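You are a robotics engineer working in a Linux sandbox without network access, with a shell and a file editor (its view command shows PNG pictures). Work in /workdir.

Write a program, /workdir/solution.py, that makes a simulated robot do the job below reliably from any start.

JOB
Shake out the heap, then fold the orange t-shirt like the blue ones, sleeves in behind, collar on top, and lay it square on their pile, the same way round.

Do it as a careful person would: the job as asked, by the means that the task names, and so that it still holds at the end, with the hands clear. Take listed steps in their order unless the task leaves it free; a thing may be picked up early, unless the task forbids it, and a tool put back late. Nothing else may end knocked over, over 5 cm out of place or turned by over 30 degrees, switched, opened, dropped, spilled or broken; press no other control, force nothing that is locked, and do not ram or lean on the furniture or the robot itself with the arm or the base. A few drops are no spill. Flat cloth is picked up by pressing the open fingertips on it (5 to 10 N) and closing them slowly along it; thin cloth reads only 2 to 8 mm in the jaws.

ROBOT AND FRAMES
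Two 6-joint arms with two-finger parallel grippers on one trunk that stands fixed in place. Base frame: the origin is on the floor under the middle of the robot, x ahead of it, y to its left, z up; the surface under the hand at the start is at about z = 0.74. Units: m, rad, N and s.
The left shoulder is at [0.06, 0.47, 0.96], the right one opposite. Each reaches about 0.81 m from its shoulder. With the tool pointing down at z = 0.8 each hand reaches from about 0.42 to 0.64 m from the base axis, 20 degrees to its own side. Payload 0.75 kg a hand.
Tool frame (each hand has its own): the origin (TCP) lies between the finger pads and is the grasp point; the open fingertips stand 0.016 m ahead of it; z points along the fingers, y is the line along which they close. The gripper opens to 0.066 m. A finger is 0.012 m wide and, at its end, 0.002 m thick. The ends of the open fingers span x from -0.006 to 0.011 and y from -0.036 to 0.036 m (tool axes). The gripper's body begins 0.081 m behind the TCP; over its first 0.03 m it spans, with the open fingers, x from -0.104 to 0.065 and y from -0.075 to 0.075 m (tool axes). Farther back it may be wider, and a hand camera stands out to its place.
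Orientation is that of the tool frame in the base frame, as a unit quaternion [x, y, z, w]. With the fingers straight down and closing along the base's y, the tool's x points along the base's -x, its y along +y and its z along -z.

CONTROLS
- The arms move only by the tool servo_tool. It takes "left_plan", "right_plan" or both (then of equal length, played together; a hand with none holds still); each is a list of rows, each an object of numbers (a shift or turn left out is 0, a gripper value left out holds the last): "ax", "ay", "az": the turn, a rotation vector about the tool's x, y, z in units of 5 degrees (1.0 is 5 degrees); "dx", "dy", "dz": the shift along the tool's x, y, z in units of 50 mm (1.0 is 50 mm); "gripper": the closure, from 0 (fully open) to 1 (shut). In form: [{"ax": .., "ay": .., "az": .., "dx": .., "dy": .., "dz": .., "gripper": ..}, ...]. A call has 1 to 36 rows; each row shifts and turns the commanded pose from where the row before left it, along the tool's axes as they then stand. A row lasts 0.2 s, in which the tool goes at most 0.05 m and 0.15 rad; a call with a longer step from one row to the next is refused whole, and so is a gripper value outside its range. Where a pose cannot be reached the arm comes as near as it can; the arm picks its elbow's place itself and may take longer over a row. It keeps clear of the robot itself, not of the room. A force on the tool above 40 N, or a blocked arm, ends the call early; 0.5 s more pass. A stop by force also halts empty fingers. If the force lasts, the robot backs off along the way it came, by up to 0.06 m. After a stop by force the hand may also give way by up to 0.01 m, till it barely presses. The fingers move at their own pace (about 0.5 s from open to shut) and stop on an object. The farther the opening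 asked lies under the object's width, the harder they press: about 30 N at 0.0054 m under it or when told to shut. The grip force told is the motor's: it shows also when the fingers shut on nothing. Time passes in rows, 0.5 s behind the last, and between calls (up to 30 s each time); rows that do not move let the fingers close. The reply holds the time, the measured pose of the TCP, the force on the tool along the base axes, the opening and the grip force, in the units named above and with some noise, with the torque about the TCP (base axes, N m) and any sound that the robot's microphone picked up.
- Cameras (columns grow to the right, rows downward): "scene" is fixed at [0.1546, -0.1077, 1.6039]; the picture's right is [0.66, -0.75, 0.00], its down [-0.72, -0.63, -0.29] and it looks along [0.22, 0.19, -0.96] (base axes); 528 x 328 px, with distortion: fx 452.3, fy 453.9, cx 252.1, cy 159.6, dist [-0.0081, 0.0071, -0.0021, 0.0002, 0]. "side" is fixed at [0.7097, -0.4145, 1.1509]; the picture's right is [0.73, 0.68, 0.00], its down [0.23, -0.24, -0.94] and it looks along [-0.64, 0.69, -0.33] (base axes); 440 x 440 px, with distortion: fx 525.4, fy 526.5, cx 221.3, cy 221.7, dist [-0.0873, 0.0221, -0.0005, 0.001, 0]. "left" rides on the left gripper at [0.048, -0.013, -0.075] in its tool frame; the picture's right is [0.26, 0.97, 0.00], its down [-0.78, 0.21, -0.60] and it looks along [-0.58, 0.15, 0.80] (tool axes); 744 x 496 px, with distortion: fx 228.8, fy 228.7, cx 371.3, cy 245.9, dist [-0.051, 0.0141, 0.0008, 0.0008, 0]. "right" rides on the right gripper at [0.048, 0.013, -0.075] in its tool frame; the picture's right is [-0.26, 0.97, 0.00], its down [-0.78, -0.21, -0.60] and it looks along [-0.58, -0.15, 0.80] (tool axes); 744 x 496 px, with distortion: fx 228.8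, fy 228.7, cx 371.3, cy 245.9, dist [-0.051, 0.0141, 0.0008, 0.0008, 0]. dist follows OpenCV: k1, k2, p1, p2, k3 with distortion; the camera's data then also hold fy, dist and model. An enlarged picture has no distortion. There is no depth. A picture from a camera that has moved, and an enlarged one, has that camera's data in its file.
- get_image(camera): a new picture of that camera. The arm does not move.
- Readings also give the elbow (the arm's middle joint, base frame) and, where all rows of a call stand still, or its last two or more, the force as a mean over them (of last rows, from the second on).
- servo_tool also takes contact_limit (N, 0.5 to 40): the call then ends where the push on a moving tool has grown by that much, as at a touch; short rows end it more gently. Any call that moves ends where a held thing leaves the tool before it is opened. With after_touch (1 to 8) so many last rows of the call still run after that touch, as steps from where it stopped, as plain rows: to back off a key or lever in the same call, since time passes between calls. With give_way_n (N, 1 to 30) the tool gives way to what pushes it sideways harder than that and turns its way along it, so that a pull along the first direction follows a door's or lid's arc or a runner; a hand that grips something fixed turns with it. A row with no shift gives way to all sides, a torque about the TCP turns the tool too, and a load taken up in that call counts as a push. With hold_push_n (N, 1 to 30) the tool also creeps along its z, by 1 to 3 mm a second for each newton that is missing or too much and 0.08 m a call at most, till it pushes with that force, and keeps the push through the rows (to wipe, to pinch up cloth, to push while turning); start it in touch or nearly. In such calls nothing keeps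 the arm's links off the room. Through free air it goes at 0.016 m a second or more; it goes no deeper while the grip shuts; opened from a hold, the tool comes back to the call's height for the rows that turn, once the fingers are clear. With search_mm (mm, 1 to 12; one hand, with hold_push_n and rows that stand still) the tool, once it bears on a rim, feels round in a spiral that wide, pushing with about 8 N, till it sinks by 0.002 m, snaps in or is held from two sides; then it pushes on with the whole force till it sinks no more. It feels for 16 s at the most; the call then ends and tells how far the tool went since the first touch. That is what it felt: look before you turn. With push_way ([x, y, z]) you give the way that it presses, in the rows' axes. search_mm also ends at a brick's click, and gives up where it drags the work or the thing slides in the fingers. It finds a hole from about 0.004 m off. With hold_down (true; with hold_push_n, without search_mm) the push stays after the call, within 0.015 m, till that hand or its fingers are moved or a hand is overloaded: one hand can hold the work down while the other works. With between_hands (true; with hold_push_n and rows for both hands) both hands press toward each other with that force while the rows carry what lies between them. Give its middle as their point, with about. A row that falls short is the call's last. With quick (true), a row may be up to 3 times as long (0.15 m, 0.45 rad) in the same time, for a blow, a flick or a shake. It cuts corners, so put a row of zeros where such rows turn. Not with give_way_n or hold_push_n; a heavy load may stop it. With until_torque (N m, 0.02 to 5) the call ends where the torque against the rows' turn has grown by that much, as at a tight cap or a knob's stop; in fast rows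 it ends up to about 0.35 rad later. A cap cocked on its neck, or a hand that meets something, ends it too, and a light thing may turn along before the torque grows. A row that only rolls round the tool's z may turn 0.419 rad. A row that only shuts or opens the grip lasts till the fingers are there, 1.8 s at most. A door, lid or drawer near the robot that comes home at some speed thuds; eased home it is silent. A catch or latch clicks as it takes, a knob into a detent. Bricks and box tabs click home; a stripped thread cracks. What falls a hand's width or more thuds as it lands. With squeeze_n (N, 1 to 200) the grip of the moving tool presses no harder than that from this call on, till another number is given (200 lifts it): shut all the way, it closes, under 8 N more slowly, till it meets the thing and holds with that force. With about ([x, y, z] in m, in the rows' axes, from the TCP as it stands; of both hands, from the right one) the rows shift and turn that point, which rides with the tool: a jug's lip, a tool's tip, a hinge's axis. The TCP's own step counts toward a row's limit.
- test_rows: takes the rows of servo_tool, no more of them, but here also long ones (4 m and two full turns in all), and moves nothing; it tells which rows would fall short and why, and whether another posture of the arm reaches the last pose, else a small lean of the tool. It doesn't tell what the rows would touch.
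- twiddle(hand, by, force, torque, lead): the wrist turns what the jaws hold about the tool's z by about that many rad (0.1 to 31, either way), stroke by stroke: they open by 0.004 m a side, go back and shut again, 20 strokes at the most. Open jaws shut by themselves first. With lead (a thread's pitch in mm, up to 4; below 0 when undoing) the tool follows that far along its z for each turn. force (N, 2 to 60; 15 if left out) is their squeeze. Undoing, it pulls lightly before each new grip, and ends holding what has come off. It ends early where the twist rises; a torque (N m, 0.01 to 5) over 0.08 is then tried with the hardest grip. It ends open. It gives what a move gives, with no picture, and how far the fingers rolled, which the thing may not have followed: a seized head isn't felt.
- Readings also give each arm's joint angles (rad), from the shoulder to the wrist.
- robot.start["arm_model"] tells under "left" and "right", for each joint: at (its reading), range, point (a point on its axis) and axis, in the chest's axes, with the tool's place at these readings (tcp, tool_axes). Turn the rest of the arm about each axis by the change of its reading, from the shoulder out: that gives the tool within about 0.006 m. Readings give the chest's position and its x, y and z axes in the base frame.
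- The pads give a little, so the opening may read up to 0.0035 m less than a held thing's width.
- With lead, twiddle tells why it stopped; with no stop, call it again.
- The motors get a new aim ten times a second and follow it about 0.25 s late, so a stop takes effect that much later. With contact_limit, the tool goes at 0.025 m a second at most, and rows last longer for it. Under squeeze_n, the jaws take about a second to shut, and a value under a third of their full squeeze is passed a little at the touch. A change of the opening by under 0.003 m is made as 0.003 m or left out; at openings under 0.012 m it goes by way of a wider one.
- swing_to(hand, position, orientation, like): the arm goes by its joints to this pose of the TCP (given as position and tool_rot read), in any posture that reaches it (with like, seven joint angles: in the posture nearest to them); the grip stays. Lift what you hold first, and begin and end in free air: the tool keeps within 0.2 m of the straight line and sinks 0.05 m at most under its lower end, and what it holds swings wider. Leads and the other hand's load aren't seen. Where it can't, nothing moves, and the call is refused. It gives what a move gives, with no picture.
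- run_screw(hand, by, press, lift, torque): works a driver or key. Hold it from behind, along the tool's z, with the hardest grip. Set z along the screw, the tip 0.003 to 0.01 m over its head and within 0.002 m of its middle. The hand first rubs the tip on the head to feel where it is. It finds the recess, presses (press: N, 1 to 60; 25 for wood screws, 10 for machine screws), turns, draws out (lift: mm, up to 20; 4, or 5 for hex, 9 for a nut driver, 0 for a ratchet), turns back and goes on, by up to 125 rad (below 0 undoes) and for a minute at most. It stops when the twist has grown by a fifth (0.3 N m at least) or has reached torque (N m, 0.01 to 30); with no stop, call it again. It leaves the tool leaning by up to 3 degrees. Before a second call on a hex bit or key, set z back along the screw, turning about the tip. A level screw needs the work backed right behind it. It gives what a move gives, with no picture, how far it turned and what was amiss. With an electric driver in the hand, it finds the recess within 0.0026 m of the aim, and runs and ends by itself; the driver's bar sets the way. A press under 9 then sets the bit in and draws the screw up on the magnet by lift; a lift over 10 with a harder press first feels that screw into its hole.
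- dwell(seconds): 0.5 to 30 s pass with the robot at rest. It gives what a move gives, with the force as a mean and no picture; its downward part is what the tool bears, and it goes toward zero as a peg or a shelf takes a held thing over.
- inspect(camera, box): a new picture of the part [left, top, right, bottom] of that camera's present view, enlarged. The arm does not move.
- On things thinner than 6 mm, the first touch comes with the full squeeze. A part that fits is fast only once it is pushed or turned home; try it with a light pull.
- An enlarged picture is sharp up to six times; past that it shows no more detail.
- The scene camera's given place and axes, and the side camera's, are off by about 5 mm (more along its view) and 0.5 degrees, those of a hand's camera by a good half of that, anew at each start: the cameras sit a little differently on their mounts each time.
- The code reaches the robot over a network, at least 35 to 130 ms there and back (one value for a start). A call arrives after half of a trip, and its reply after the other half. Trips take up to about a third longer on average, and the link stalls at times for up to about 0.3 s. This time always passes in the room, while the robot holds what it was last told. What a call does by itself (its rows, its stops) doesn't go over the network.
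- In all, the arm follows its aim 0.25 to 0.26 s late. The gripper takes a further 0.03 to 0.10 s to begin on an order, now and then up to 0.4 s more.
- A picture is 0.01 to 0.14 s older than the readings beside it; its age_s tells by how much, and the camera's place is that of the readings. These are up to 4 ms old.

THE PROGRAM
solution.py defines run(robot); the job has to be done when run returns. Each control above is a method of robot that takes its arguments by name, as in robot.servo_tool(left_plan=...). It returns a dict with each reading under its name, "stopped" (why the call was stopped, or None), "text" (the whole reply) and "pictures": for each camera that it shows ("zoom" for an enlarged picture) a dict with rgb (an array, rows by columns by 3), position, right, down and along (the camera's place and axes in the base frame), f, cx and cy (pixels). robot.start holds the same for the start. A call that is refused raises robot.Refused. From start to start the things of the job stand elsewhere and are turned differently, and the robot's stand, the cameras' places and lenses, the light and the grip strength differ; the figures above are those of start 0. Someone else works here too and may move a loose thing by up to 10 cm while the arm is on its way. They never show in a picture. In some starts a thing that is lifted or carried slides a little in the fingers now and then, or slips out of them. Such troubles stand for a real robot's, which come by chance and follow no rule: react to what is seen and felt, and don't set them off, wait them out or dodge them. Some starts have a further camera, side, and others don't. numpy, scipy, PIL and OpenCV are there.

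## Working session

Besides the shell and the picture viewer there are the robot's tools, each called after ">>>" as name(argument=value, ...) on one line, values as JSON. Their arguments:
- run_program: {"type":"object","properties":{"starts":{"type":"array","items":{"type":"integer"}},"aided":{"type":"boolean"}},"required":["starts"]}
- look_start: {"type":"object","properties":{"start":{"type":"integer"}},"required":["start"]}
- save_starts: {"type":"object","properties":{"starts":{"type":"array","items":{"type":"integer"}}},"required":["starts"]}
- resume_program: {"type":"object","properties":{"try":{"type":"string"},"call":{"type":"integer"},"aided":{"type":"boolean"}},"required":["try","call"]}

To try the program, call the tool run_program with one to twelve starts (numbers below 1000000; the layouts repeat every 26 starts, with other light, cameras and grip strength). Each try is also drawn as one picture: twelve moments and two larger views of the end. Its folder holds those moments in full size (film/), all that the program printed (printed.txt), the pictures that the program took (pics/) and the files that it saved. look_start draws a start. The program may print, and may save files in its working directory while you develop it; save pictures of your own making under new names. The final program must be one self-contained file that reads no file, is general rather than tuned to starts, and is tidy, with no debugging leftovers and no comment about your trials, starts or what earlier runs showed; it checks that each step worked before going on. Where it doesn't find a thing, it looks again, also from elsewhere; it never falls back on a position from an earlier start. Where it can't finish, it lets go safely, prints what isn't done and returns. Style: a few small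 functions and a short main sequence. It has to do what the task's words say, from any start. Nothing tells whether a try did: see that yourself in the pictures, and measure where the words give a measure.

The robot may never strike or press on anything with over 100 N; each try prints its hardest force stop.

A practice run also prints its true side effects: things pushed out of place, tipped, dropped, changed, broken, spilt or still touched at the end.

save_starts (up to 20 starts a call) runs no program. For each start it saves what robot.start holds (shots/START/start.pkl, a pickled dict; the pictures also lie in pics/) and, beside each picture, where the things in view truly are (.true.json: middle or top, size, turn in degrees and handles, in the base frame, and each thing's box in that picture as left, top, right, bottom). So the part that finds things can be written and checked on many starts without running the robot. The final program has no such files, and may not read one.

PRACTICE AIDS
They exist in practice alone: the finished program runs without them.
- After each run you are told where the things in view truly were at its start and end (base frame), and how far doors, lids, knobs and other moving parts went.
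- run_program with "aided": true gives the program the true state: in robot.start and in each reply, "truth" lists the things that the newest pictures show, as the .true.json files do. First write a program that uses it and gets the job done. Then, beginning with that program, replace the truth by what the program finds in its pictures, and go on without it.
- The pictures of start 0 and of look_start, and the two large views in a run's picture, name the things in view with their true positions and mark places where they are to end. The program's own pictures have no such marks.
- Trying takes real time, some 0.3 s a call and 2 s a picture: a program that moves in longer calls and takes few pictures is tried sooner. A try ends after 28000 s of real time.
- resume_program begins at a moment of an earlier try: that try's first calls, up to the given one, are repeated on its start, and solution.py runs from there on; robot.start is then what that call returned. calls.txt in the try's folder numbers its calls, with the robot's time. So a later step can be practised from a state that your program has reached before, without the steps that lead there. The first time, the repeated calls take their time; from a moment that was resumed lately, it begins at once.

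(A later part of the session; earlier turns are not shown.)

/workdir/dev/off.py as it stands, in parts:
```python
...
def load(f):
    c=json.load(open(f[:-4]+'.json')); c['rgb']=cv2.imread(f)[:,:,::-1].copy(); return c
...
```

```bash
cd /workdir; for f in dev/lib0.py dev/lib1.py dev/lib2.py dev/lib3.py dev/lib4.py dev/lib5.py dev/lib6.py dev/e3.py dev/e13.py dev/draw.py dev/off.py; do echo "#### $f"; cat $f; done
```

```text
#### dev/lib0.py
import time
import numpy as np, cv2
from scipy.spatial.transform import Rotation as Rot
HANDS=('left','right'); SIDE={'left':1,'right':-1}
TABLE=0.74
def unit(v): v=np.asarray(v,float); return v/np.linalg.norm(v)
def shoulder(h): return np.array([0.06,0.47*SIDE[h],0.96])
def ik(h,p,R):
    """joint angles (waist, shoulder, elbow, roll, pitch, twist) for the right-arm sign convention, or None"""
    M=R.as_matrix(); w=np.asarray(p)-0.2*M[:,2]-shoulder(h)
    az=np.arctan2(w[1],w[0]); r=np.hypot(w[0],w[1]); d=np.linalg.norm(w)
    a,b=0.306,0.300
    if d>a+b-1e-4 or d<0.05: return None
    th=np.arctan2(r,w[2]); up=th-np.arccos((a*a+d*d-b*b)/(2*a*d)); fore=th+np.arccos((b*b+d*d-a*a)/(2*b*d))
    F=Rot.from_euler('ZY',[az,fore])
    e=(F.inv()*R).as_euler('ZYZ')
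    return np.array([az,up-0.1974,fore-up+0.1974,e[0],e[1],e[2]])
def margin(h,p,R):
    M=R.as_matrix(); w=np.asarray(p)-0.2*M[:,2]-shoulder(h)
    m=(0.600-np.linalg.norm(w))
    q=ik(h,p,R)
    if q is None: return min(m,-0.005)
    return min(m,(1.2217-q[1])*0.2,(2.199-q[4])*0.2,(3.0-abs(q[5]))*0.2,(3.0-q[2])*.2)
def orient(yaw,tilt=0.0,toward=0.0):
    """fingers down, closing along the horizontal direction yaw+90deg; then leaned so the fingers point toward azimuth 'toward'"""
    R=Rot.from_euler('z',yaw)*Rot.from_quat([0,1,0,0])
    return Rot.from_rotvec(tilt*np.array([np.sin(toward),-np.cos(toward),0]))*R
def radial(h,p): d=np.asarray(p)[:2]-shoulder(h)[:2]; return np.arctan2(d[1],d[0])
def lean(h,p,yaw,m=0.015,t0=0):
    for t in np.radians(np.arange(t0,95,3)):
        R=orient(yaw,t,radial(h,p))
        if margin(h,p,R)>m: return R
    say('UNREACHABLE',h,p); return orient(yaw,np.radians(45),radial(h,p))
LOG=open('log.txt','w')
def say(*a): print(*a,file=LOG,flush=True)
class Bot:
    def __init__(s,robot):
        s.robot=robot; s.t0=time.time(); s.note(robot.start)
        s.cmd={h:s.pose(h) for h in HANDS}
    def note(s,r):
        if 'time' in r: s.r=r
        if r.get('truth'):
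            for t in r['truth']:
                if t['name'].startswith('orange'): s.tee=t
        return r
    def pose(s,h): return np.array(s.r[h+'_position']),Rot.from_quat(s.r[h+'_tool_rot'])
    def pic(s,c):
        return s.note(s.robot.get_image(camera=c))['pictures'][c]
    def log(s,tag):
        r=s.r
        say(f"[{tag}] t={r['time']:.1f} real={time.time()-s.t0:.0f}",*[f"{h[0]}:{np.round(r[h+'_position'],3).tolist()} e={np.round((s.pose(h)[0]-s.cmd[h][0])*1000).astype(int).tolist()} o={r[h+'_opening']*1000:.1f} F={r[h+'_ft_force']}" for h in HANDS],r['stopped'] or '',[k for k in r if 'reach' in k or 'sound' in k] or '')
    def play(s,paths,**kw):
        """paths: hand -> list of (p,R,grip)"""
        n=max(len(v) for v in paths.values())
        for i in range(0,n,36):
            args={}
            for h,path in paths.items():
                p,R=s.cmd[h]; rows=[]
                for k in range(i,min(i+36,n)):
                    pk,Rk,g=path[min(k,len(path)-1)]
                    d=R.inv().apply(pk-p)/0.05; a=(R.inv()*Rk).as_rotvec()/np.radians(5)
                    row=dict(zip(('dx','dy','dz','ax','ay','az'),map(float,[*d,*a])))
                    if g is not None: row['gripper']=float(g)
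                    rows.append(row); p,R=np.array(pk,float),Rk
                args[h+'_plan']=rows; s.cmd[h]=(p,R)
            r=s.note(s.robot.servo_tool(**args,**kw))
            if r['stopped'] or any('reach' in k for k in r):
                say('STOP',r['stopped'],{k:v for k,v in r.items() if 'reach' in k})
                for h in paths: s.cmd[h]=s.pose(h)
                break
        return r
    def path(s,keys,step=0.045,turn=0.14):
        """keys: list of dict hand -> (p,R,grip) (+ 'n', 'step'); straight pieces between them"""
        hs=[h for h in HANDS if any(h in k for k in keys)]
        cur={h:(*s.cmd[h],None) for h in hs}; out={h:[] for h in hs}
        for k in keys:
            nxt={}
            for h in hs:
                p,R,g=k.get(h,(None,None,None))
                nxt[h]=(cur[h][0] if p is None else np.array(p,float),cur[h][1] if R is None else R,g)
            n=max([k.get('n',1)]+[int(np.ceil(max(np.linalg.norm(nxt[h][0]-cur[h][0])/k.get('step',step),(cur[h][1].inv()*nxt[h][1]).magnitude()/k.get('turn',turn))-1e-6)) for h in hs])
            for h in hs:
                rv=(cur[h][1].inv()*nxt[h][1]).as_rotvec()
                for i in range(1,n+1):
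                    out[h].append((cur[h][0]+(nxt[h][0]-cur[h][0])*i/n,cur[h][1]*Rot.from_rotvec(rv*i/n),nxt[h][2]))
            cur=nxt
        return out
    def go(s,*keys,tag='go',**kw):
        r=s.play(s.path(keys),**kw); s.log(tag); return r
#### dev/lib1.py
OTHER={'left':'right','right':'left'}
def best_yaw(h,p,yaw):
    # closing line is the same for yaw+pi
    ref=radial(h,p)*0.5
    return (yaw-ref+np.pi/2)%np.pi-np.pi/2+ref
def pinch(b,h,xy,yaw,g=0.4):
    p=np.array([*xy[:2],TABLE+0.016]); yaw=best_yaw(h,p,yaw)
    R=lean(h,p+[0,0,0.06],yaw,t0=6)
    b.go({h:(p+[0,0,0.08],R,g)},{h:(p+[0,0,0.0],R,g),'step':0.03},tag='down')
    b.go({h:(p+[0,0,-0.002],R,0.55)},{h:(None,None,0.7)},{h:(p,None,0.85)},{h:(p+[0,0,0.002],None,1.0)},{h:(p+[0,0,0.004],None,1.0)},tag='shut')
def park(h): 
    p=np.array([0.33,0.40*SIDE[h],1.05]); return (p,orient(0),0.4)
def hang_and_trail(b,h,y0):
    s=SIDE[h]; top=np.array([0.40,y0,1.36]); R=lean(h,top,radial(h,top),t0=70)
    b.go({h:(b.cmd[h][0]+[0,0,0.1],None,None)},{h:(top,R,None)},tag='lift')
    keys=[]
    for k in range(2): keys+=[{h:(top-[0,0,0.11],None,None),'step':0.14},{h:(None,None,None)},{h:(top,None,None),'step':0.14},{h:(None,None,None)}]
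    b.go(*keys,tag='shake',quick=True)
    b.pic('scene'); say(b.tee)
    oc=np.array(b.tee['own_corners']); L=top[2]-oc[:,2].min()
    z0=TABLE+L+0.01; p1=np.array([0.40,y0,z0]); p2=np.array([0.40,y0+s*0.25,z0-0.19])
    b.go({h:(p1,None,None)},{h:(p2,lean(h,p2,radial(h,p2),t0=45),None),'step':0.035},tag='trail')
    b.pic('scene'); b.pic('side'); say(b.tee)
    oc=np.array(b.tee['own_corners']); k=np.argmax(np.linalg.norm(oc-p2,axis=1)); return oc[k],k

def both_lay(b,far=False,yc=0.0,w0=0.2):
    Q={h:np.array([0.48,yc+w0*SIDE[h],1.22]) for h in HANDS}
    b.go({h:(b.cmd[h][0]+[0,0,0.08],None,None) for h in HANDS},{h:(Q[h],lean(h,Q[h],radial(h,Q[h])*0.5,t0=50),None) for h in HANDS},tag='both')
    for w in np.arange(w0+0.015,0.30,0.012):
        b.go({h:([0.48,yc+w*SIDE[h],1.22],None,None) for h in HANDS},tag='spread')
        gap=b.pose('left')[0][1]-b.pose('right')[0][1]
        if 2*w-gap>0.020: break
    w=gap/2
    b.pic('side'); say(b.tee)
    keys=[]
    for x,z,t in(((0.27,1.18,50),(0.32,1.08,40),(0.66,0.775,30)) if far else ((0.66,1.18,70),(0.62,1.08,55),(0.27,0.775,10))):
        keys.append({h:([x,yc+w*SIDE[h],z],lean(h,[x,yc+w*SIDE[h],z],radial(h,[x,yc+w*SIDE[h]])*0.5,t0=t),None) for h in HANDS})
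    b.go(*keys,tag='lay')
    b.go({**{h:(b.cmd[h][0]+[0,0,0.01],None,0.3) for h in HANDS},'n':3},{h:(b.cmd[h][0]+[0,0,0.1],None,0.3) for h in HANDS},{h:park(h) for h in HANDS},tag='away')
    b.pic('scene'); say(b.tee)
def Bot0(robot):
    if 'time' not in robot.start: robot.start.update(robot.servo_tool(left_plan=[{}]))
    return Bot(robot)
#### dev/lib2.py
Z=np.array([0,0,1.0])
def P3(xy,z): return np.array([xy[0],xy[1],z])
def az(v): return np.arctan2(v[1],v[0])
def flat_grip(h,p,close_az,m=0.012,t0=0):
    """orientation whose closing line is level, near azimuth close_az, leaned about that line as little as reach allows"""
    rad=radial(h,p); yaw0=(close_az-np.pi/2-rad*0.6+np.pi/2)%np.pi-np.pi/2+rad*0.6
    best=None
    for dy in np.radians([0,10,-10,20,-20,30,-30,45,-45,60,-60,75,-75]):
        for t in np.radians(np.arange(-30,61,3)):
            R=orient(yaw0+dy,t,yaw0+dy); c=abs(t-np.radians(t0))+abs(dy)*1.0
            if (best is None or c<best[0]) and min(margin(h,p,R),margin(h,p+0.05*Z,R))>m: best=(c,R)
    if best is None: say('UNREACHABLE',h,p); return orient(rad,0.8,rad)
    return best[1]
def pinch2(b,spec,g=0.4,z=TABLE,push=6):
    """spec: hand -> (xy, close_az, tilt)"""
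    P={h:P3(v[0],z+0.016) for h,v in spec.items()}
    R={h:flat_grip(h,P[h],v[1],t0=v[2]) for h,v in spec.items()}
    b.go({h:(P[h]+0.07*Z,R[h],g) for h in P},{**{h:(P[h]+0.004*Z,None,None) for h in P},'step':0.03},tag='down')
    rows=[{'gripper':float(v)} for v in (g,g,g,*np.linspace(g,1,6)[1:])]
    if push:
        b.note(b.robot.servo_tool(**{h+'_plan':rows for h in P},hold_push_n=push)); b.log('shut')
        say([l for l in b.r['text'].split('\n') if not l.startswith(('left_','right_','chest'))])
    else:
        b.go({**{h:(P[h]-0.005*Z,None,g) for h in P},'n':2},*[{h:(P[h]-0.005*Z,None,v) for h in P} for v in np.linspace(g,1,6)[1:]],tag='shut')
def near_R(h,p,R,m=0.012):
    """R, leaned outward as far as reach needs"""
    a=radial(h,p)
    for t in np.radians(np.arange(0,100,2)):
        Q=Rot.from_rotvec(t*np.array([np.sin(a),-np.cos(a),0]))*R
        if margin(h,p,Q)>m: return Q
    say('UNREACHABLE',h,p); return Q
def key(pts,Rs,**kw): return {**{h:(pts[h],near_R(h,pts[h],Rs[h]),None) for h in pts},**kw}
def let_go(b,hs,g=0.45,out=None):
    b.go({**{h:(None,None,g) for h in hs},'n':2},{**{h:(b.cmd[h][0]+0.07*Z+(out[h] if out else 0),near_R(h,b.cmd[h][0]+0.07*Z,b.cmd[h][1]),None) for h in hs},'step':0.03},tag='open')
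def clear(b):
    b.go({h:(np.array([0.30,0.45*SIDE[h],1.08]),orient(0),0.4) for h in HANDS},tag='clear'); b.pic('scene'); say(b.tee)
def side_lay(b,sleeve,yc,x_end=0.25):
    """hands hold a hem corner and the sleeve tip of one side"""
    s=SIDE[sleeve]; hem=OTHER[sleeve]
    D={h:orient(-0.3*SIDE[h]) for h in HANDS}
    def pts(x,z,w,skew): return {sleeve:np.array([x-skew/2,yc+s*w,z]),hem:np.array([x+skew/2,yc-s*w,z])}
    b.go(key({h:b.cmd[h][0]+0.08*Z for h in HANDS},{h:b.cmd[h][1] for h in HANDS}),key(pts(0.5,1.25,0.13,0),D),tag='hang')
    for w in np.arange(0.142,0.2,0.012):
        b.go({h:(p,None,None) for h,p in pts(0.5,1.25,w,0).items()},tag='spread')
        gap=b.pose('left')[0][1]-b.pose('right')[0][1]
        if 2*w-gap>0.017: break
    w=gap/2*0.96; sk=gap*0.28
    b.pic('side'); say(b.tee)
    b.go(key(pts(0.68,1.22,w,sk),D),key(pts(0.62,1.08,w,sk),D),key(pts(0.42,0.84,w,sk),D),key(pts(x_end+sk/2,0.785,w,sk),D),tag='lay')
def fold_arc(b,ends,lift=0.8,turn=0.0,n=8,zend=TABLE+0.03):
    S={h:b.cmd[h] for h in ends}; keys=[]
    for i in range(1,n+1):
        t=i/n; pts={};Rs={}
        for h,e in ends.items():
            p0,R0=S[h]; d=P3(e,zend)-p0; L=np.linalg.norm(d[:2])
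            pts[h]=p0+d*(1-np.cos(np.pi*t))/2+Z*lift*L/2*np.sin(np.pi*t)
            a=az(d); Rs[h]=Rot.from_rotvec(-turn*t*np.array([np.sin(a),-np.cos(a),0]))*R0
        keys.append(key(pts,Rs))
    b.go(*keys,tag='fold')

def hem_lay(b,x_hem=0.24,yc=0.0):
    D={h:orient(-0.3*SIDE[h]) for h in HANDS}
    def pts(x,z,w): return {h:np.array([x,yc+SIDE[h]*w,z]) for h in HANDS}
    b.go(key(pts(0.48,1.22,0.12),D),tag='hang')
    for w in np.arange(0.135,0.2,0.012):
        b.go({h:(p,None,None) for h,p in pts(0.48,1.22,w).items()},tag='spread')
        gap=b.pose('left')[0][1]-b.pose('right')[0][1]
        if 2*w-gap>0.02: break
    w=gap/2-0.004
    b.go(key(pts(0.68,1.20,w),D),key(pts(0.64,1.08,w),D),key(pts(0.42,0.84,w),D),key(pts(x_hem,0.77,w),D),tag='lay')
#### dev/lib3.py
def settle(b,P,tol=0.003,z=True,tries=2,tag='settle'):
    """shift the command until the measured place is P"""
    for i in range(tries):
        E={h:(P[h]-b.pose(h)[0])*[1,1,z] for h in P}
        if max(np.linalg.norm(e) for e in E.values())<tol: break
        b.go({h:(b.cmd[h][0]+np.clip(E[h],-.025,.025),None,None) for h in P},tag=tag)
def tip_drop(R): 
    M=R.as_matrix(); return max(-(M@np.array([x,0,0.016]))[2] for x in(-0.006,0.011))
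def shut(b,hs,g0=0.4):
    rows=[{'gripper':float(v),'dz':0.002*(-1)**i} for i,v in enumerate(np.linspace(g0,1,6)[1:])]
    r=b.note(b.robot.servo_tool(**{h+'_plan':rows for h in hs})); b.log('shut')
    if r['stopped'] or max(r[h+'_opening'] for h in hs)>0.006:
        if r['stopped']:
            for h in hs: b.cmd[h]=b.pose(h)
        b.note(b.robot.servo_tool(**{h+'_plan':[{'gripper':1.0}] for h in hs})); b.log('shut2')
def pinch2(b,spec,g=0.4,z=TABLE,press=0.009):
    R={h:flat_grip(h,P3(v[0],z+0.016),v[1],t0=v[2]) for h,v in spec.items()}
    P={h:P3(v[0],z+tip_drop(R[h]))-R[h].apply([0,0,0.016])*[1,1,0] for h,v in spec.items()}
    b.go({h:(P[h]+0.07*Z,R[h],g) for h in P},{**{h:(P[h]+0.018*Z,None,None) for h in P},'step':0.03},tag='hover')
    E={h:(P[h]-b.pose(h)[0])*[1,1,0] for h in P}
    b.go({**{h:(P[h]+E[h]-press*Z,None,None) for h in P},'n':2},tag='press')
    say({h:np.round((b.pose(h)[0]-P[h])*1000) for h in P},{h:np.round(np.degrees(np.arccos(-R[h].as_matrix()[2,2]))) for h in P})
    shut(b,list(P),g)
def spread(b,pts,w0,w1,step=0.014):
    for w in np.arange(w0,w1,step):
        b.go({h:(p,None,None) for h,p in pts(w).items()},tag='spread')
        gap=np.linalg.norm(b.pose('left')[0]-b.pose('right')[0])
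        if 2*w-gap>0.02: break
    return gap
#### dev/lib4.py
def shirt_frame(b):
    oc=np.array(b.tee['own_corners'])[:,:2]; o=(oc[0]+oc[1])/2; n=np.array(b.tee['neck'])[:2]
    v=unit(n-o); u=np.array([-v[1],v[0]]); return o,u,v
def up_out(b,hs,g=0.5):
    b.go({**{h:(None,None,g) for h in hs},'n':1},tag='open')
    keys={}
    for h in hs:
        p,R=b.cmd[h]; q=p+0.07*Z-0.03*R.apply(Z); keys[h]=(q,near_R(h,q,R),None)
    b.go({**keys,'step':0.03},tag='up')
def zoom(b,x0=0.2,x1=0.7,y0=-0.27,y1=0.27):
    c=b.robot.start['pictures']['scene'] if 0 else b.pic('scene')
    P=np.array([[x,y,TABLE] for x in(x0,x1) for y in(y0,y1)])-c['position']; z=P@c['along']
    u=c['f']*(P@c['right'])/z+c['cx']; v=c['f']*(P@c['down'])/z+c['cy']
    b.robot.inspect(camera='scene',box=[int(max(0,u.min())),int(max(0,v.min())),int(min(528,u.max())),int(min(328,v.max()))])
def clear(b):
    b.go({h:(np.array([0.30,0.42*SIDE[h],1.0]),orient(0),0.4) for h in HANDS},tag='clear'); b.pic('scene'); say(b.tee)
#### dev/lib5.py
def edge_R(h,p,inward,tilt):
    """closing line along 'inward' (seen from above); fingers leaned by tilt toward inward"""
    a=az(inward); rad=radial(h,p)*0.5
    yaw=(a-np.pi/2-rad+np.pi/2)%np.pi-np.pi/2+rad
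    return orient(yaw,tilt,a)
def edge_grab(b,h,e,inward,tilt=0.0,g=0.4,out=0.012,press=0.007,slide=0.0,z=TABLE):
    """outer fingertip lands 'out' outside of the edge point e"""
    n=P3(unit(inward),0); R=edge_R(h,P3(e,z),inward,tilt)
    def tcp(tip,g):
        half=0.033*(1-g)+0.001; y=R.apply([0,1,0]); y=y*np.sign(y@n)
        return tip+half*y-0.016*R.apply(Z)
    tip=P3(e,z)-out*n; p=tcp(tip,g)
    if margin(h,p,R)<0.005: say('tight',margin(h,p,R))
    b.go({h:(p+0.07*Z,R,g)},{h:(p+0.018*Z,None,None),'step':0.03},tag='hover')
    E=(p-b.pose(h)[0])*[1,1,0]
    b.go({h:(p+E-press*Z,None,None),'n':2},tag='press'); say(np.round((b.pose(h)[0]-p)*1000))
    if slide:
        tip=tip+slide*n
        b.go({h:(tcp(tip,g)+E-press*Z,None,None),'step':0.008},tag='slide'); b.pic(h)
        b.go(*[{h:(tcp(tip,v)+E-press*Z*(1.3-v),None,v)} for v in np.linspace(g,1,6)[1:]],tag='shut')
    else:
        b.pic(h); shut(b,[h],g)
    b.pic(h)
    return R
def flip_to(b,h,end,inward,tilt0,tilt1,lift=0.8,zend=TABLE+0.022,n=8):
    """carry the fingertips on an arc to 'end', turning the wrist from tilt0 to tilt1"""
    p0,R0=b.cmd[h]; t0=b.pose(h)[0]+R0.apply([0,0,0.012]); t0[2]=TABLE+0.004; d=P3(end,zend-0.012)-t0; L=np.linalg.norm(d[:2]); a=az(inward); keys=[]
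    for i in range(1,n+1):
        t=i/n; R=Rot.from_rotvec((tilt1-tilt0)*t*np.array([np.sin(a),-np.cos(a),0]))*R0
        tip=t0+d*(1-np.cos(np.pi*t))/2+Z*lift*L/2*np.sin(np.pi*t)
        R=near_R(h,tip-R.apply([0,0,0.012]),R)
        keys.append({h:(tip-R.apply([0,0,0.012]),R,None)})
    b.go(*keys,tag='fold')
def away(b,h): b.go({h:(np.array([0.32,0.38*SIDE[h],0.95]),orient(0),0.4)},tag='away')
def two_edge(b,E,inward,leanout=0.3,g=0.4,out=0.012,press=0.007):
    n=P3(unit(inward),0); R={};P={}
    for h in E:
        R[h]=orient(az(inward)-SIDE[h]*np.pi/2,leanout,az(inward)-SIDE[h]*np.pi/2)
        P[h]=P3(E[h],TABLE+tip_drop(R[h]))+(0.033*(1-g)+0.001-out)*n-R[h].apply([0,0,0.016])*[1,1,0]
    b.go({h:(P[h]+0.07*Z,R[h],g) for h in P},{**{h:(P[h]+0.018*Z,None,None) for h in P},'step':0.03},tag='hover')
    D={h:(P[h]-b.pose(h)[0])*[1,1,0] for h in P}
    b.go({**{h:(P[h]+D[h]-press*Z,None,None) for h in P},'n':2},tag='press')
    shut(b,list(P),g)
#### dev/lib6.py
def scoop_R(h,inward,tilt,pts):
    a=az(inward); c=[orient(a+s*np.pi/2,tilt,a) for s in(1,-1)]
    say('scoop margins',[[round(margin(h,p,R),3) for p in pts] for R in c],[[np.round(ik(h,p,R),2) for p in pts] for R in c])
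    return min(c,key=lambda R:max(abs(ik(h,p,R)[5]) for p in pts))
def low_tip(R,g):
    y=R.apply([0,1,0]); y=-y*np.sign(y[2]); return (0.033*(1-g)+0.002)*y+0.016*R.apply(Z)
def scoop(b,h,e,inward,R,depth,out=0.015):
    n=P3(unit(inward),0); tip=P3(e,TABLE)-out*n; p=tip-low_tip(R,0)
    b.go({h:(p+0.12*Z-0.03*n,R,0.0)},{h:(p+0.02*Z,None,None),'step':0.03},tag='hover')
    E=(p-b.pose(h)[0])*[1,1,0]
    b.go({h:(p+E-0.008*Z,None,None),'n':3},tag='press'); zc=b.pose(h)[0][2]; say('contact',zc-p[2]); b.pic(h)
    q=p+E; q[2]=zc-0.003; q=q+(out+depth)*n
    b.go({h:(q,None,None),'step':0.012},tag='slide'); b.pic(h)
    b.go(*[{h:(q+low_tip(R,0)-low_tip(R,g)+0.02*g*Z,None,g)} for g in np.linspace(0,1,7)[1:]],tag='shut'); b.pic(h)
#### dev/e3.py
OTHER={'left':'right','right':'left'}
def best_yaw(h,p,yaw):
    # closing line is the same for yaw+pi
    ref=radial(h,p)*0.5
    return (yaw-ref+np.pi/2)%np.pi-np.pi/2+ref
def pinch(b,h,xy,yaw,g=0.4):
    p=np.array([*xy[:2],TABLE+0.016]); yaw=best_yaw(h,p,yaw)
    R=lean(h,p+[0,0,0.06],yaw,t0=6)
    b.go({h:(p+[0,0,0.08],R,g)},{h:(p+[0,0,0.0],R,g),'step':0.03},tag='down')
    b.go({h:(p+[0,0,-0.002],R,0.55)},{h:(None,None,0.7)},{h:(p,None,0.85)},{h:(p+[0,0,0.002],None,1.0)},{h:(p+[0,0,0.004],None,1.0)},tag='shut')
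def park(h): 
    p=np.array([0.33,0.40*SIDE[h],1.05]); return (p,orient(0),0.4)
def hang_and_trail(b,h,y0):
    s=SIDE[h]; top=np.array([0.40,y0,1.36]); R=lean(h,top,radial(h,top),t0=70)
    b.go({h:(b.cmd[h][0]+[0,0,0.1],None,None)},{h:(top,R,None)},tag='lift')
    keys=[]
    for k in range(2): keys+=[{h:(top-[0,0,0.11],None,None),'step':0.14},{h:(None,None,None)},{h:(top,None,None),'step':0.14},{h:(None,None,None)}]
    b.go(*keys,tag='shake',quick=True)
    b.pic('scene'); say(b.tee)
    oc=np.array(b.tee['own_corners']); L=top[2]-oc[:,2].min()
    z0=TABLE+L+0.01; p1=np.array([0.40,y0,z0]); p2=np.array([0.40,y0+s*0.25,z0-0.19])
    b.go({h:(p1,None,None)},{h:(p2,lean(h,p2,radial(h,p2),t0=45),None),'step':0.035},tag='trail')
    b.pic('scene'); b.pic('side'); say(b.tee)
    oc=np.array(b.tee['own_corners']); k=np.argmax(np.linalg.norm(oc-p2,axis=1)); return oc[k],k
def run(robot):
    b=Bot(robot); tee=b.tee
    c=np.array(tee['centre']); oc=np.array(tee['own_corners'])
    b.go({'right':park('right')})
    pinch(b,'left',oc[3]+0.005*unit(c-oc[3]),0)
    tip,k=hang_and_trail(b,'left',0.03); say('tip',k,tip)
    pinch(b,'right',tip+[0,0.02,0],np.pi/2)
    b.go({'left':(None,None,0.3),'right':(b.cmd['right'][0]+[0,0,0.03],None,None),'n':3},tag='release')
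    b.go({'left':park('left')})
    tip,k=hang_and_trail(b,'right',-0.03); say('tip',k,tip)
    pinch(b,'left',tip+[0,-0.02,0],np.pi/2)
    Q={h:np.array([0.50,0.21*SIDE[h],1.2]) for h in HANDS}
    b.go({'left':(b.cmd['left'][0]+[0,0,0.1],None,None)},{h:(Q[h],lean(h,Q[h],radial(h,Q[h]),t0=55),None) for h in HANDS},tag='both')
    for w in np.arange(0.225,0.33,0.015):
        b.go({h:([0.5,w*SIDE[h],1.2],None,None) for h in HANDS},tag='spread')
        gap=b.pose('left')[0][1]-b.pose('right')[0][1]
        if 2*w-gap>0.018: break
    w=gap/2
    b.pic('side'); say(b.tee)
    keys=[]
    for x,z,t in((0.62,1.12,60),(0.55,1.0,45),(0.30,0.775,20)):
        keys.append({h:([x,w*SIDE[h],z],lean(h,[x,w*SIDE[h],z],radial(h,[x,w*SIDE[h]]),t0=t),None) for h in HANDS})
    b.go(*keys,tag='lay')
    b.go({**{h:(b.cmd[h][0]+[0,0,0.01],None,0.3) for h in HANDS},'n':3},{h:(b.cmd[h][0]+[0,0,0.1],None,0.3) for h in HANDS},{h:park(h) for h in HANDS},tag='away')
    b.pic('scene'); say(b.tee)
#### dev/e13.py
def run(robot):
    b=Bot0(robot); h='right'; T=np.radians(56)
    e=np.array([0.55,-0.108]); 
    R=scoop_R(h,[0,1],T,[np.array([0.55,-0.1,0.78]),np.array([0.413,-0.6,0.82])])
    scoop(b,h,e,[0,1],R,0.035); b.pic('scene')
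    b.go({h:([0.52,-0.13,0.79],None,None),'step':0.02},{h:([0.43,-0.25,0.81],None,None),'step':0.025},{h:([0.413,-0.32,0.87],None,None),'step':0.025},tag='drag'); b.pic('scene'); b.pic(h)
    b.go({h:([0.413,-0.42,0.89],None,None),'step':0.025},tag='drag'); b.pic('scene')
    b.go({h:([0.413,-0.50,0.85],None,None),'step':0.025},{h:([0.413,-0.585,0.825],None,None),'step':0.02},tag='drag'); b.pic(h)
    q=b.cmd[h][0]
    b.go(*[{h:(q+low_tip(R,1)-low_tip(R,g),None,g)} for g in(0.8,0.6)],tag='open')
    q=b.cmd[h][0]
    b.go({h:(q+[0,-0.05,0.0],None,None),'step':0.02},{h:(q+[0,-0.07,0.1],None,None)},{h:([0.42,-0.45,1.08],orient(0),0.0)},tag='look'); b.pic(h); say(b.tee)
#### dev/draw.py
def draw_chart(chart,shirt=None,marks=(),box=(0.15,0.85,-0.45,0.45)):
    pal=np.array([[0,0,0],[90,130,90],[110,170,210],[40,130,240],[200,80,40],[255,255,255]],'u1')
    im=pal[chart.labels]; im[chart.cloth&~np.isin(chart.labels,(ORANGE,BLUE,WHITE))]=(120,0,120)
    im[rim(chart.cloth,chart.table,7)]=(0,0,160)
    c=lambda p: tuple(np.round((np.asarray(p)[:2]-CORNER)/CELL).astype(int)[::-1].tolist())
    if shirt is not None:
        for p in shirt.point(Shirt.POINTS): cv2.circle(im,c(p),0,(255,255,0),-1)
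    for p in marks: cv2.circle(im,c(p),3,(255,0,255),1)
    (j0,i0),(j1,i1)=c((box[0],box[2])),c((box[1],box[3]))
    return im[i0:i1,j0:j1][::-1,::-1].copy()
#### dev/off.py
import json,glob,sys,time
for f in('src/a_motion.py','src/b_sight.py','dev/draw.py'): exec(open('/workdir/'+f).read())
def load(f):
    c=json.load(open(f[:-4]+'.json')); c['rgb']=cv2.imread(f)[:,:,::-1].copy(); return c
def tile(ims,n=5,f='/workdir/t.png'):
    ims=list(ims)
    while len(ims)%n: ims.append(ims[0]*0)
    cv2.imwrite(f,np.vstack([np.hstack(ims[i:i+n]) for i in range(0,len(ims),n)]))
```

```bash
cd /workdir; ./charts 022 9 200; ls runs/022_start1; ls runs/022_start1/film
```

```text
calls.txt
chart_002.png
chart_012.png
chart_033.png
film
film.png
log.txt
pics
printed.txt
solution.py
00_0s.png
01_2s.png
02_8s.png
03_15s.png
04_18s.png
05_24s.png
06_24s.png
07_29s.png
08_38s.png
09_43s.png
10_43s.png
11_44s.png
```

View /workdir/start0/pics/000_scene.png

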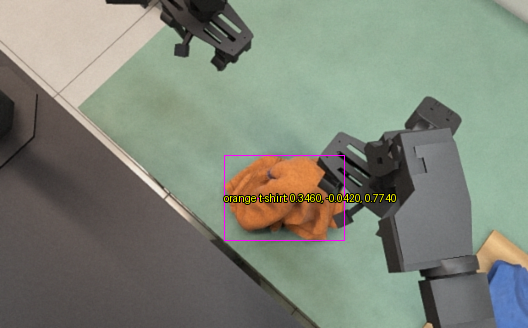

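View /workdir/t.png

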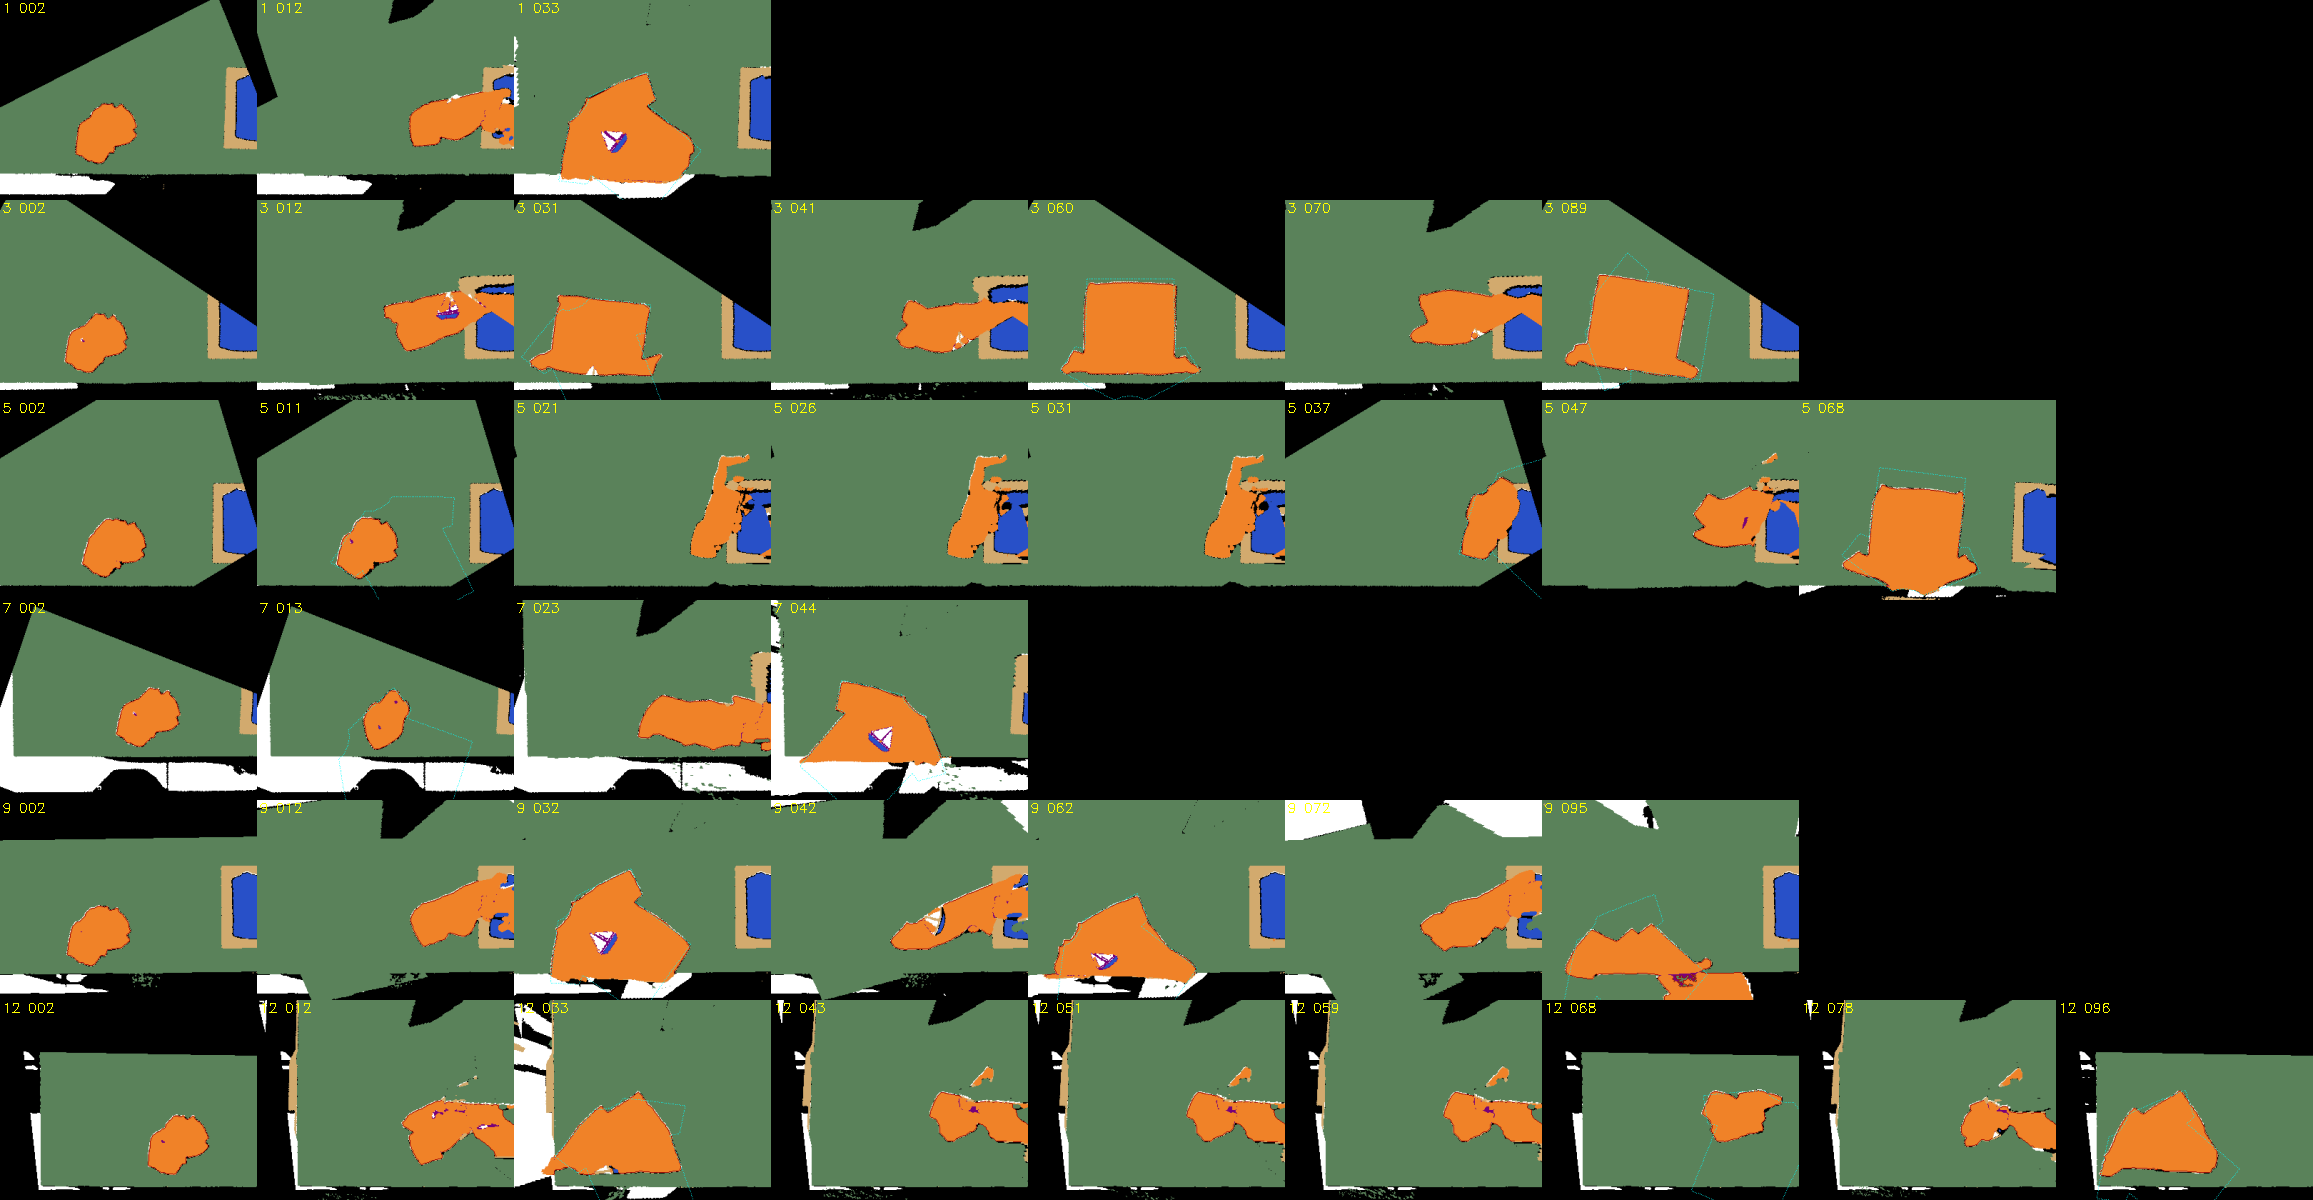

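```bash
cd /workdir; python3 - <<'E'
import json
for s in (0,1,2,3):
    t=json.load(open(f'shots/{s}/pics/000_scene.true.json')) if 0 else None
import glob
print(glob.glob('shots/0/*'), glob.glob('shots/0/pics/*'))
E
cat shots/0/pics/*scene.true.json | head -c 3000; echo; ./brief 022 | head -120
```

```text
['shots/0/start.pkl', 'shots/0/pics'] ['shots/0/pics/000_scene.png', 'shots/0/pics/000_left.json', 'shots/0/pics/000_left.png', 'shots/0/pics/000_side.true.json', 'shots/0/pics/000_scene.json', 'shots/0/pics/000_scene.true.json', 'shots/0/pics/000_right.true.json', 'shots/0/pics/000_right.png', 'shots/0/pics/000_left.true.json', 'shots/0/pics/000_side.json', 'shots/0/pics/000_right.json', 'shots/0/pics/000_side.png']
{"time_s": 0.0, "things": [{"name": "orange t-shirt", "centre": [0.346, -0.042, 0.774], "corners": [[0.24, -0.015, 0.753], [0.328, -0.15, 0.749], [0.446, -0.074, 0.742], [0.278, 0.066, 0.745]], "top_z": 0.86, "own_corners": [[0.277, -0.037, 0.742], [0.333, -0.042, 0.741], [0.367, -0.138, 0.741], [0.293, 0.044, 0.745]], "lies_open": 0.21, "neck": [0.437, -0.055, 0.742], "box": [224, 155, 344, 240]}]}
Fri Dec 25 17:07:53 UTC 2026
== /workdir/runs/022_start1
HOLD_U 0.12
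  survey: area 0.030 print False blind 0 cam {'left': [0.0, 0.0, 0.0], 'right': [0.0, 0.0, 0.0]} real 2
  edge shift right -5 spot [ 0.402 -0.025] lean 0 off 0
  survey: area 0.122 print False blind -1 cam {'left': [-1.1, 1.9, 3.5], 'right': [0.0, 0.0, 0.0]} real 83
  edge shift left 9 spot [ 0.412 -0.085] lean 30 off 20
  survey: area 0.120 print True blind 1 cam {'left': [-1.3, 1.8, 3.0], 'right': [-1.1, 1.5, -0.4]} real 211
match 0.94
TROUBLE the right hand cannot get at [0.54 0.12]
== /workdir/runs/022_start12
HOLD_U 0.12
  survey: area 0.030 print False blind 0 cam {'left': [0.0, 0.0, 0.0], 'right': [0.0, 0.0, 0.0]} real 2
  edge shift right 8 spot [ 0.363 -0.277] lean 0 off 0
  survey: area 0.065 print False blind 0 cam {'left': [-2.5, -1.0, 1.6], 'right': [0.0, 0.0, 0.0]} real 77
  edge shift left -4 spot [ 0.415 -0.062] lean 24 off 10
  survey: area 0.082 print False blind 1 cam {'left': [-2.6, -0.1, 2.3], 'right': [-2.7, 0.6, 0.0]} real 194
match 0.58
  edge shift right 6 spot [ 0.265 -0.135] lean 0 off 0
  survey: area 0.043 print False blind 0 cam {'left': [-2.1, -3.5, -0.3], 'right': [-2.7, 0.6, 0.0]} real 270
  survey: area 0.043 print False blind 0 cam {'left': [-2.2, -3.3, -0.3], 'right': [-2.7, 0.6, 0.0]} real 307
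  survey: area 0.043 print False blind 0 cam {'left': [-2.2, -3.5, -0.3], 'right': [-2.7, 0.6, 0.0]} real 348
  edge shift left -10 spot [ 0.45 -0.11] lean 51 off 30
TROUBLE the left hand cannot reach [ 0.44 -0.13  0.75]
  survey: area 0.033 print False blind 0 cam {'left': [-2.2, -3.5, -0.3], 'right': [-2.7, 0.6, 0.0]} real 390
match 0.36
  edge shift right 5 spot [ 0.498 -0.39 ] lean 0 off 0
  survey: area 0.040 print False blind 0 cam {'left': [-2.2, -4.2, -0.7], 'right': [-2.7, 0.6, 0.0]} real 461
  edge shift left -20 spot [ 0.395 -0.12 ] lean 36 off 30
  survey: area 0.077 print False blind 0 cam {'left': [-2.2, -4.2, -0.7], 'right': [-2.7, 0.6, 0.0]} real 641
match 0.44
TROUBLE the right hand cannot get at [0.46 0.12]
== /workdir/runs/022_start3
HOLD_U 0.17
  survey: area 0.029 print False blind 0 cam {'left': [0.0, 0.0, 0.0], 'right': [0.0, 0.0, 0.0]} real 2
  edge shift right 15 spot [0.363 0.007] lean 0 off 0
  survey: area 0.100 print True blind -1 cam {'left': [-2.8, 0.9, 2.4], 'right': [0.0, 0.0, 0.0]} real 79
  edge shift left -12 spot [0.458 0.002] lean 12 off 0
  survey: area 0.089 print False blind 0 cam {'left': [-2.8, 0.9, 2.4], 'right': [0.0, 0.0, 0.0]} real 249
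match 0.44
  edge shift right 14 spot [ 0.3   -0.065] lean 0 off 0
  survey: area 0.103 print False blind -1 cam {'left': [-2.8, 0.6, 2.1], 'right': [0.0, 0.0, 0.0]} real 312
  edge shift left -14 spot [0.37  0.007] lean 0 off 0
  survey: area 0.109 print False blind 0 cam {'left': [-2.8, 0.6, 2.1], 'right': [0.0, 0.0, 0.0]} real 430
match 0.0
  edge shift right 10 spot [ 0.255 -0.155] lean 0 off 0
  survey: area 0.112 print False blind -1 cam {'left': [-2.9, 0.5, 1.9], 'right': [0.0, 0.0, 0.0]} real 496
  edge shift left -11 spot [0.373 0.007] lean 0 off 0
  survey: area 0.109 print False blind 0 cam {'left': [-2.9, 0.5, 1.9], 'right': [0.0, 0.0, 0.0]} real 614
match 0.44
TROUBLE the right hand cannot get at [0.58 0.18]
== /workdir/runs/022_start5
HOLD_U 0.145
  survey: area 0.030 print False blind 0 cam {'left': [0.0, 0.0, 0.0], 'right': [0.0, 0.0, 0.0]} real 2
  edge shift right -5 spot [ 0.34 -0.06] lean 0 off 0
TROUBLE the right hand holds no cloth
  survey: area 0.030 print False blind 0 cam {'left': [0.0, 0.0, 0.0], 'right': [0.0, 0.0, 0.0]} real 46
match 0.24
  edge shift right -6 spot [ 0.338 -0.042] lean 0 off 0
  survey: area 0.093 print False blind -1 cam {'left': [1.5, 0.3, 2.3], 'right': [0.0, 0.0, 0.0]} real 127
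  survey: area 0.092 print False blind -1 cam {'left': [1.5, 0.3, 2.3], 'right': [0.0, 0.0, 0.0]} real 144
  survey: area 0.092 print False blind -1 cam {'left': [1.5, 0.1, 2.2], 'right': [0.0, 0.0, 0.0]} real 164
TROUBLE the left hand cannot get at [ 0.32 -0.62]
  survey: area 0.037 print False blind 0 cam {'left': [1.5, 0.1, 2.2], 'right': [0.0, 0.0, 0.0]} real 188
match 0.34
  edge shift right -24 spot [ 0.552 -0.35 ] lean 0 off 0
  survey: area 0.133 print False blind -1 cam {'left': [1.3, 1.2, 2.8], 'right': [0.0, 0.0, 0.0]} real 270
  edge shift left 19 spot [ 0.385 -0.088] lean 33 off 10
  survey: area 0.116 print False blind 1 cam {'left': [0.7, -1.6, -0.0], 'right': [-1.6, 0.4, -1.9]} real 434
match 0.8
  edge shift left 7 spot [0.231 0.21 ] lean 0 off 0
== /workdir/runs/022_start7
HOLD_U 0.145
  survey: area 0.030 print False blind 0 cam {'left': [0.0, 0.0, 0.0], 'right': [0.0, 0.0, 0.0]} real 2
  edge shift right -12 spot [ 0.452 -0.18 ] lean 0 off 0
TROUBLE the right hand holds no cloth
  survey: area 0.022 print False blind 0 cam {'left': [0.0, 0.0, 0.0], 'right': [0.0, 0.0, 0.0]} real 75
match 0.08
  edge shift right -4 spot [ 0.465 -0.083] lean 0 off 0
  survey: area 0.127 print True blind -1 cam {'left': [1.6, 2.6, 3.0], 'right': [0.0, 0.0, 0.0]} real 177
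  edge shift left 6 spot [0.385 0.01 ] lean 0 off 0
  survey: area 0.087 print True blind 1 cam {'left': [1.3, 1.3, 1.5], 'right': [-3.9, -1.2, 1.9]} real 298
match 0.9
  edge shift left -3 spot [0.543 0.091] lean 24 off 0
== /workdir/runs/022_start9
HOLD_U 0.145
  survey: area 0.031 print False blind 0 cam {'left': [0.0, 0.0, 0.0], 'right': [0.0, 0.0, 0.0]} real 2
  edge shift right 11 spot [ 0.385 -0.005] lean 0 off 0
  survey: area 0.125 print False blind -1 cam {'left': [0.4, 10.7, 7.2], 'right': [0.0, 0.0, 0.0]} real 82
  edge shift left -11 spot [ 0.428 -0.09 ] lean 36 off 20
  survey: area 0.123 print True blind 1 cam {'left': [0.6, -3.9, -3.8], 'right': [-1.6, -1.2, -0.1]} real 230
match 0.56
  edge shift right 12 spot [ 0.332 -0.165] lean 0 off 0
  survey: area 0.099 print False blind -1 cam {'left': [2.2, 10.4, 8.7], 'right': [-1.6, -1.2, -0.1]} real 294
  edge shift left -11 spot [0.353 0.027] lean 0 off 0
  survey: area 0.087 print True blind 1 cam {'left': [0.5, -3.0, -3.6], 'right': [-1.5, -2.1, 0.8]} real 407
match 0.44
  edge shift right 8 spot [ 0.252 -0.137] lean 0 off 0
  survey: area 0.103 print False blind -1 cam {'left': [2.3, 21.5, 15.6], 'right': [-1.5, -2.1, 0.8]} real 471
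  edge shift left -5 spot [ 0.405 -0.03 ] lean 9 off 0
  survey: area 0.100 print False blind -1 cam {'left': [13.1, 62.3, 51.7], 'right': [-1.7, -1.9, 0.6]} real 610
match 0.32
TROUBLE the shirt is not where it should be
```

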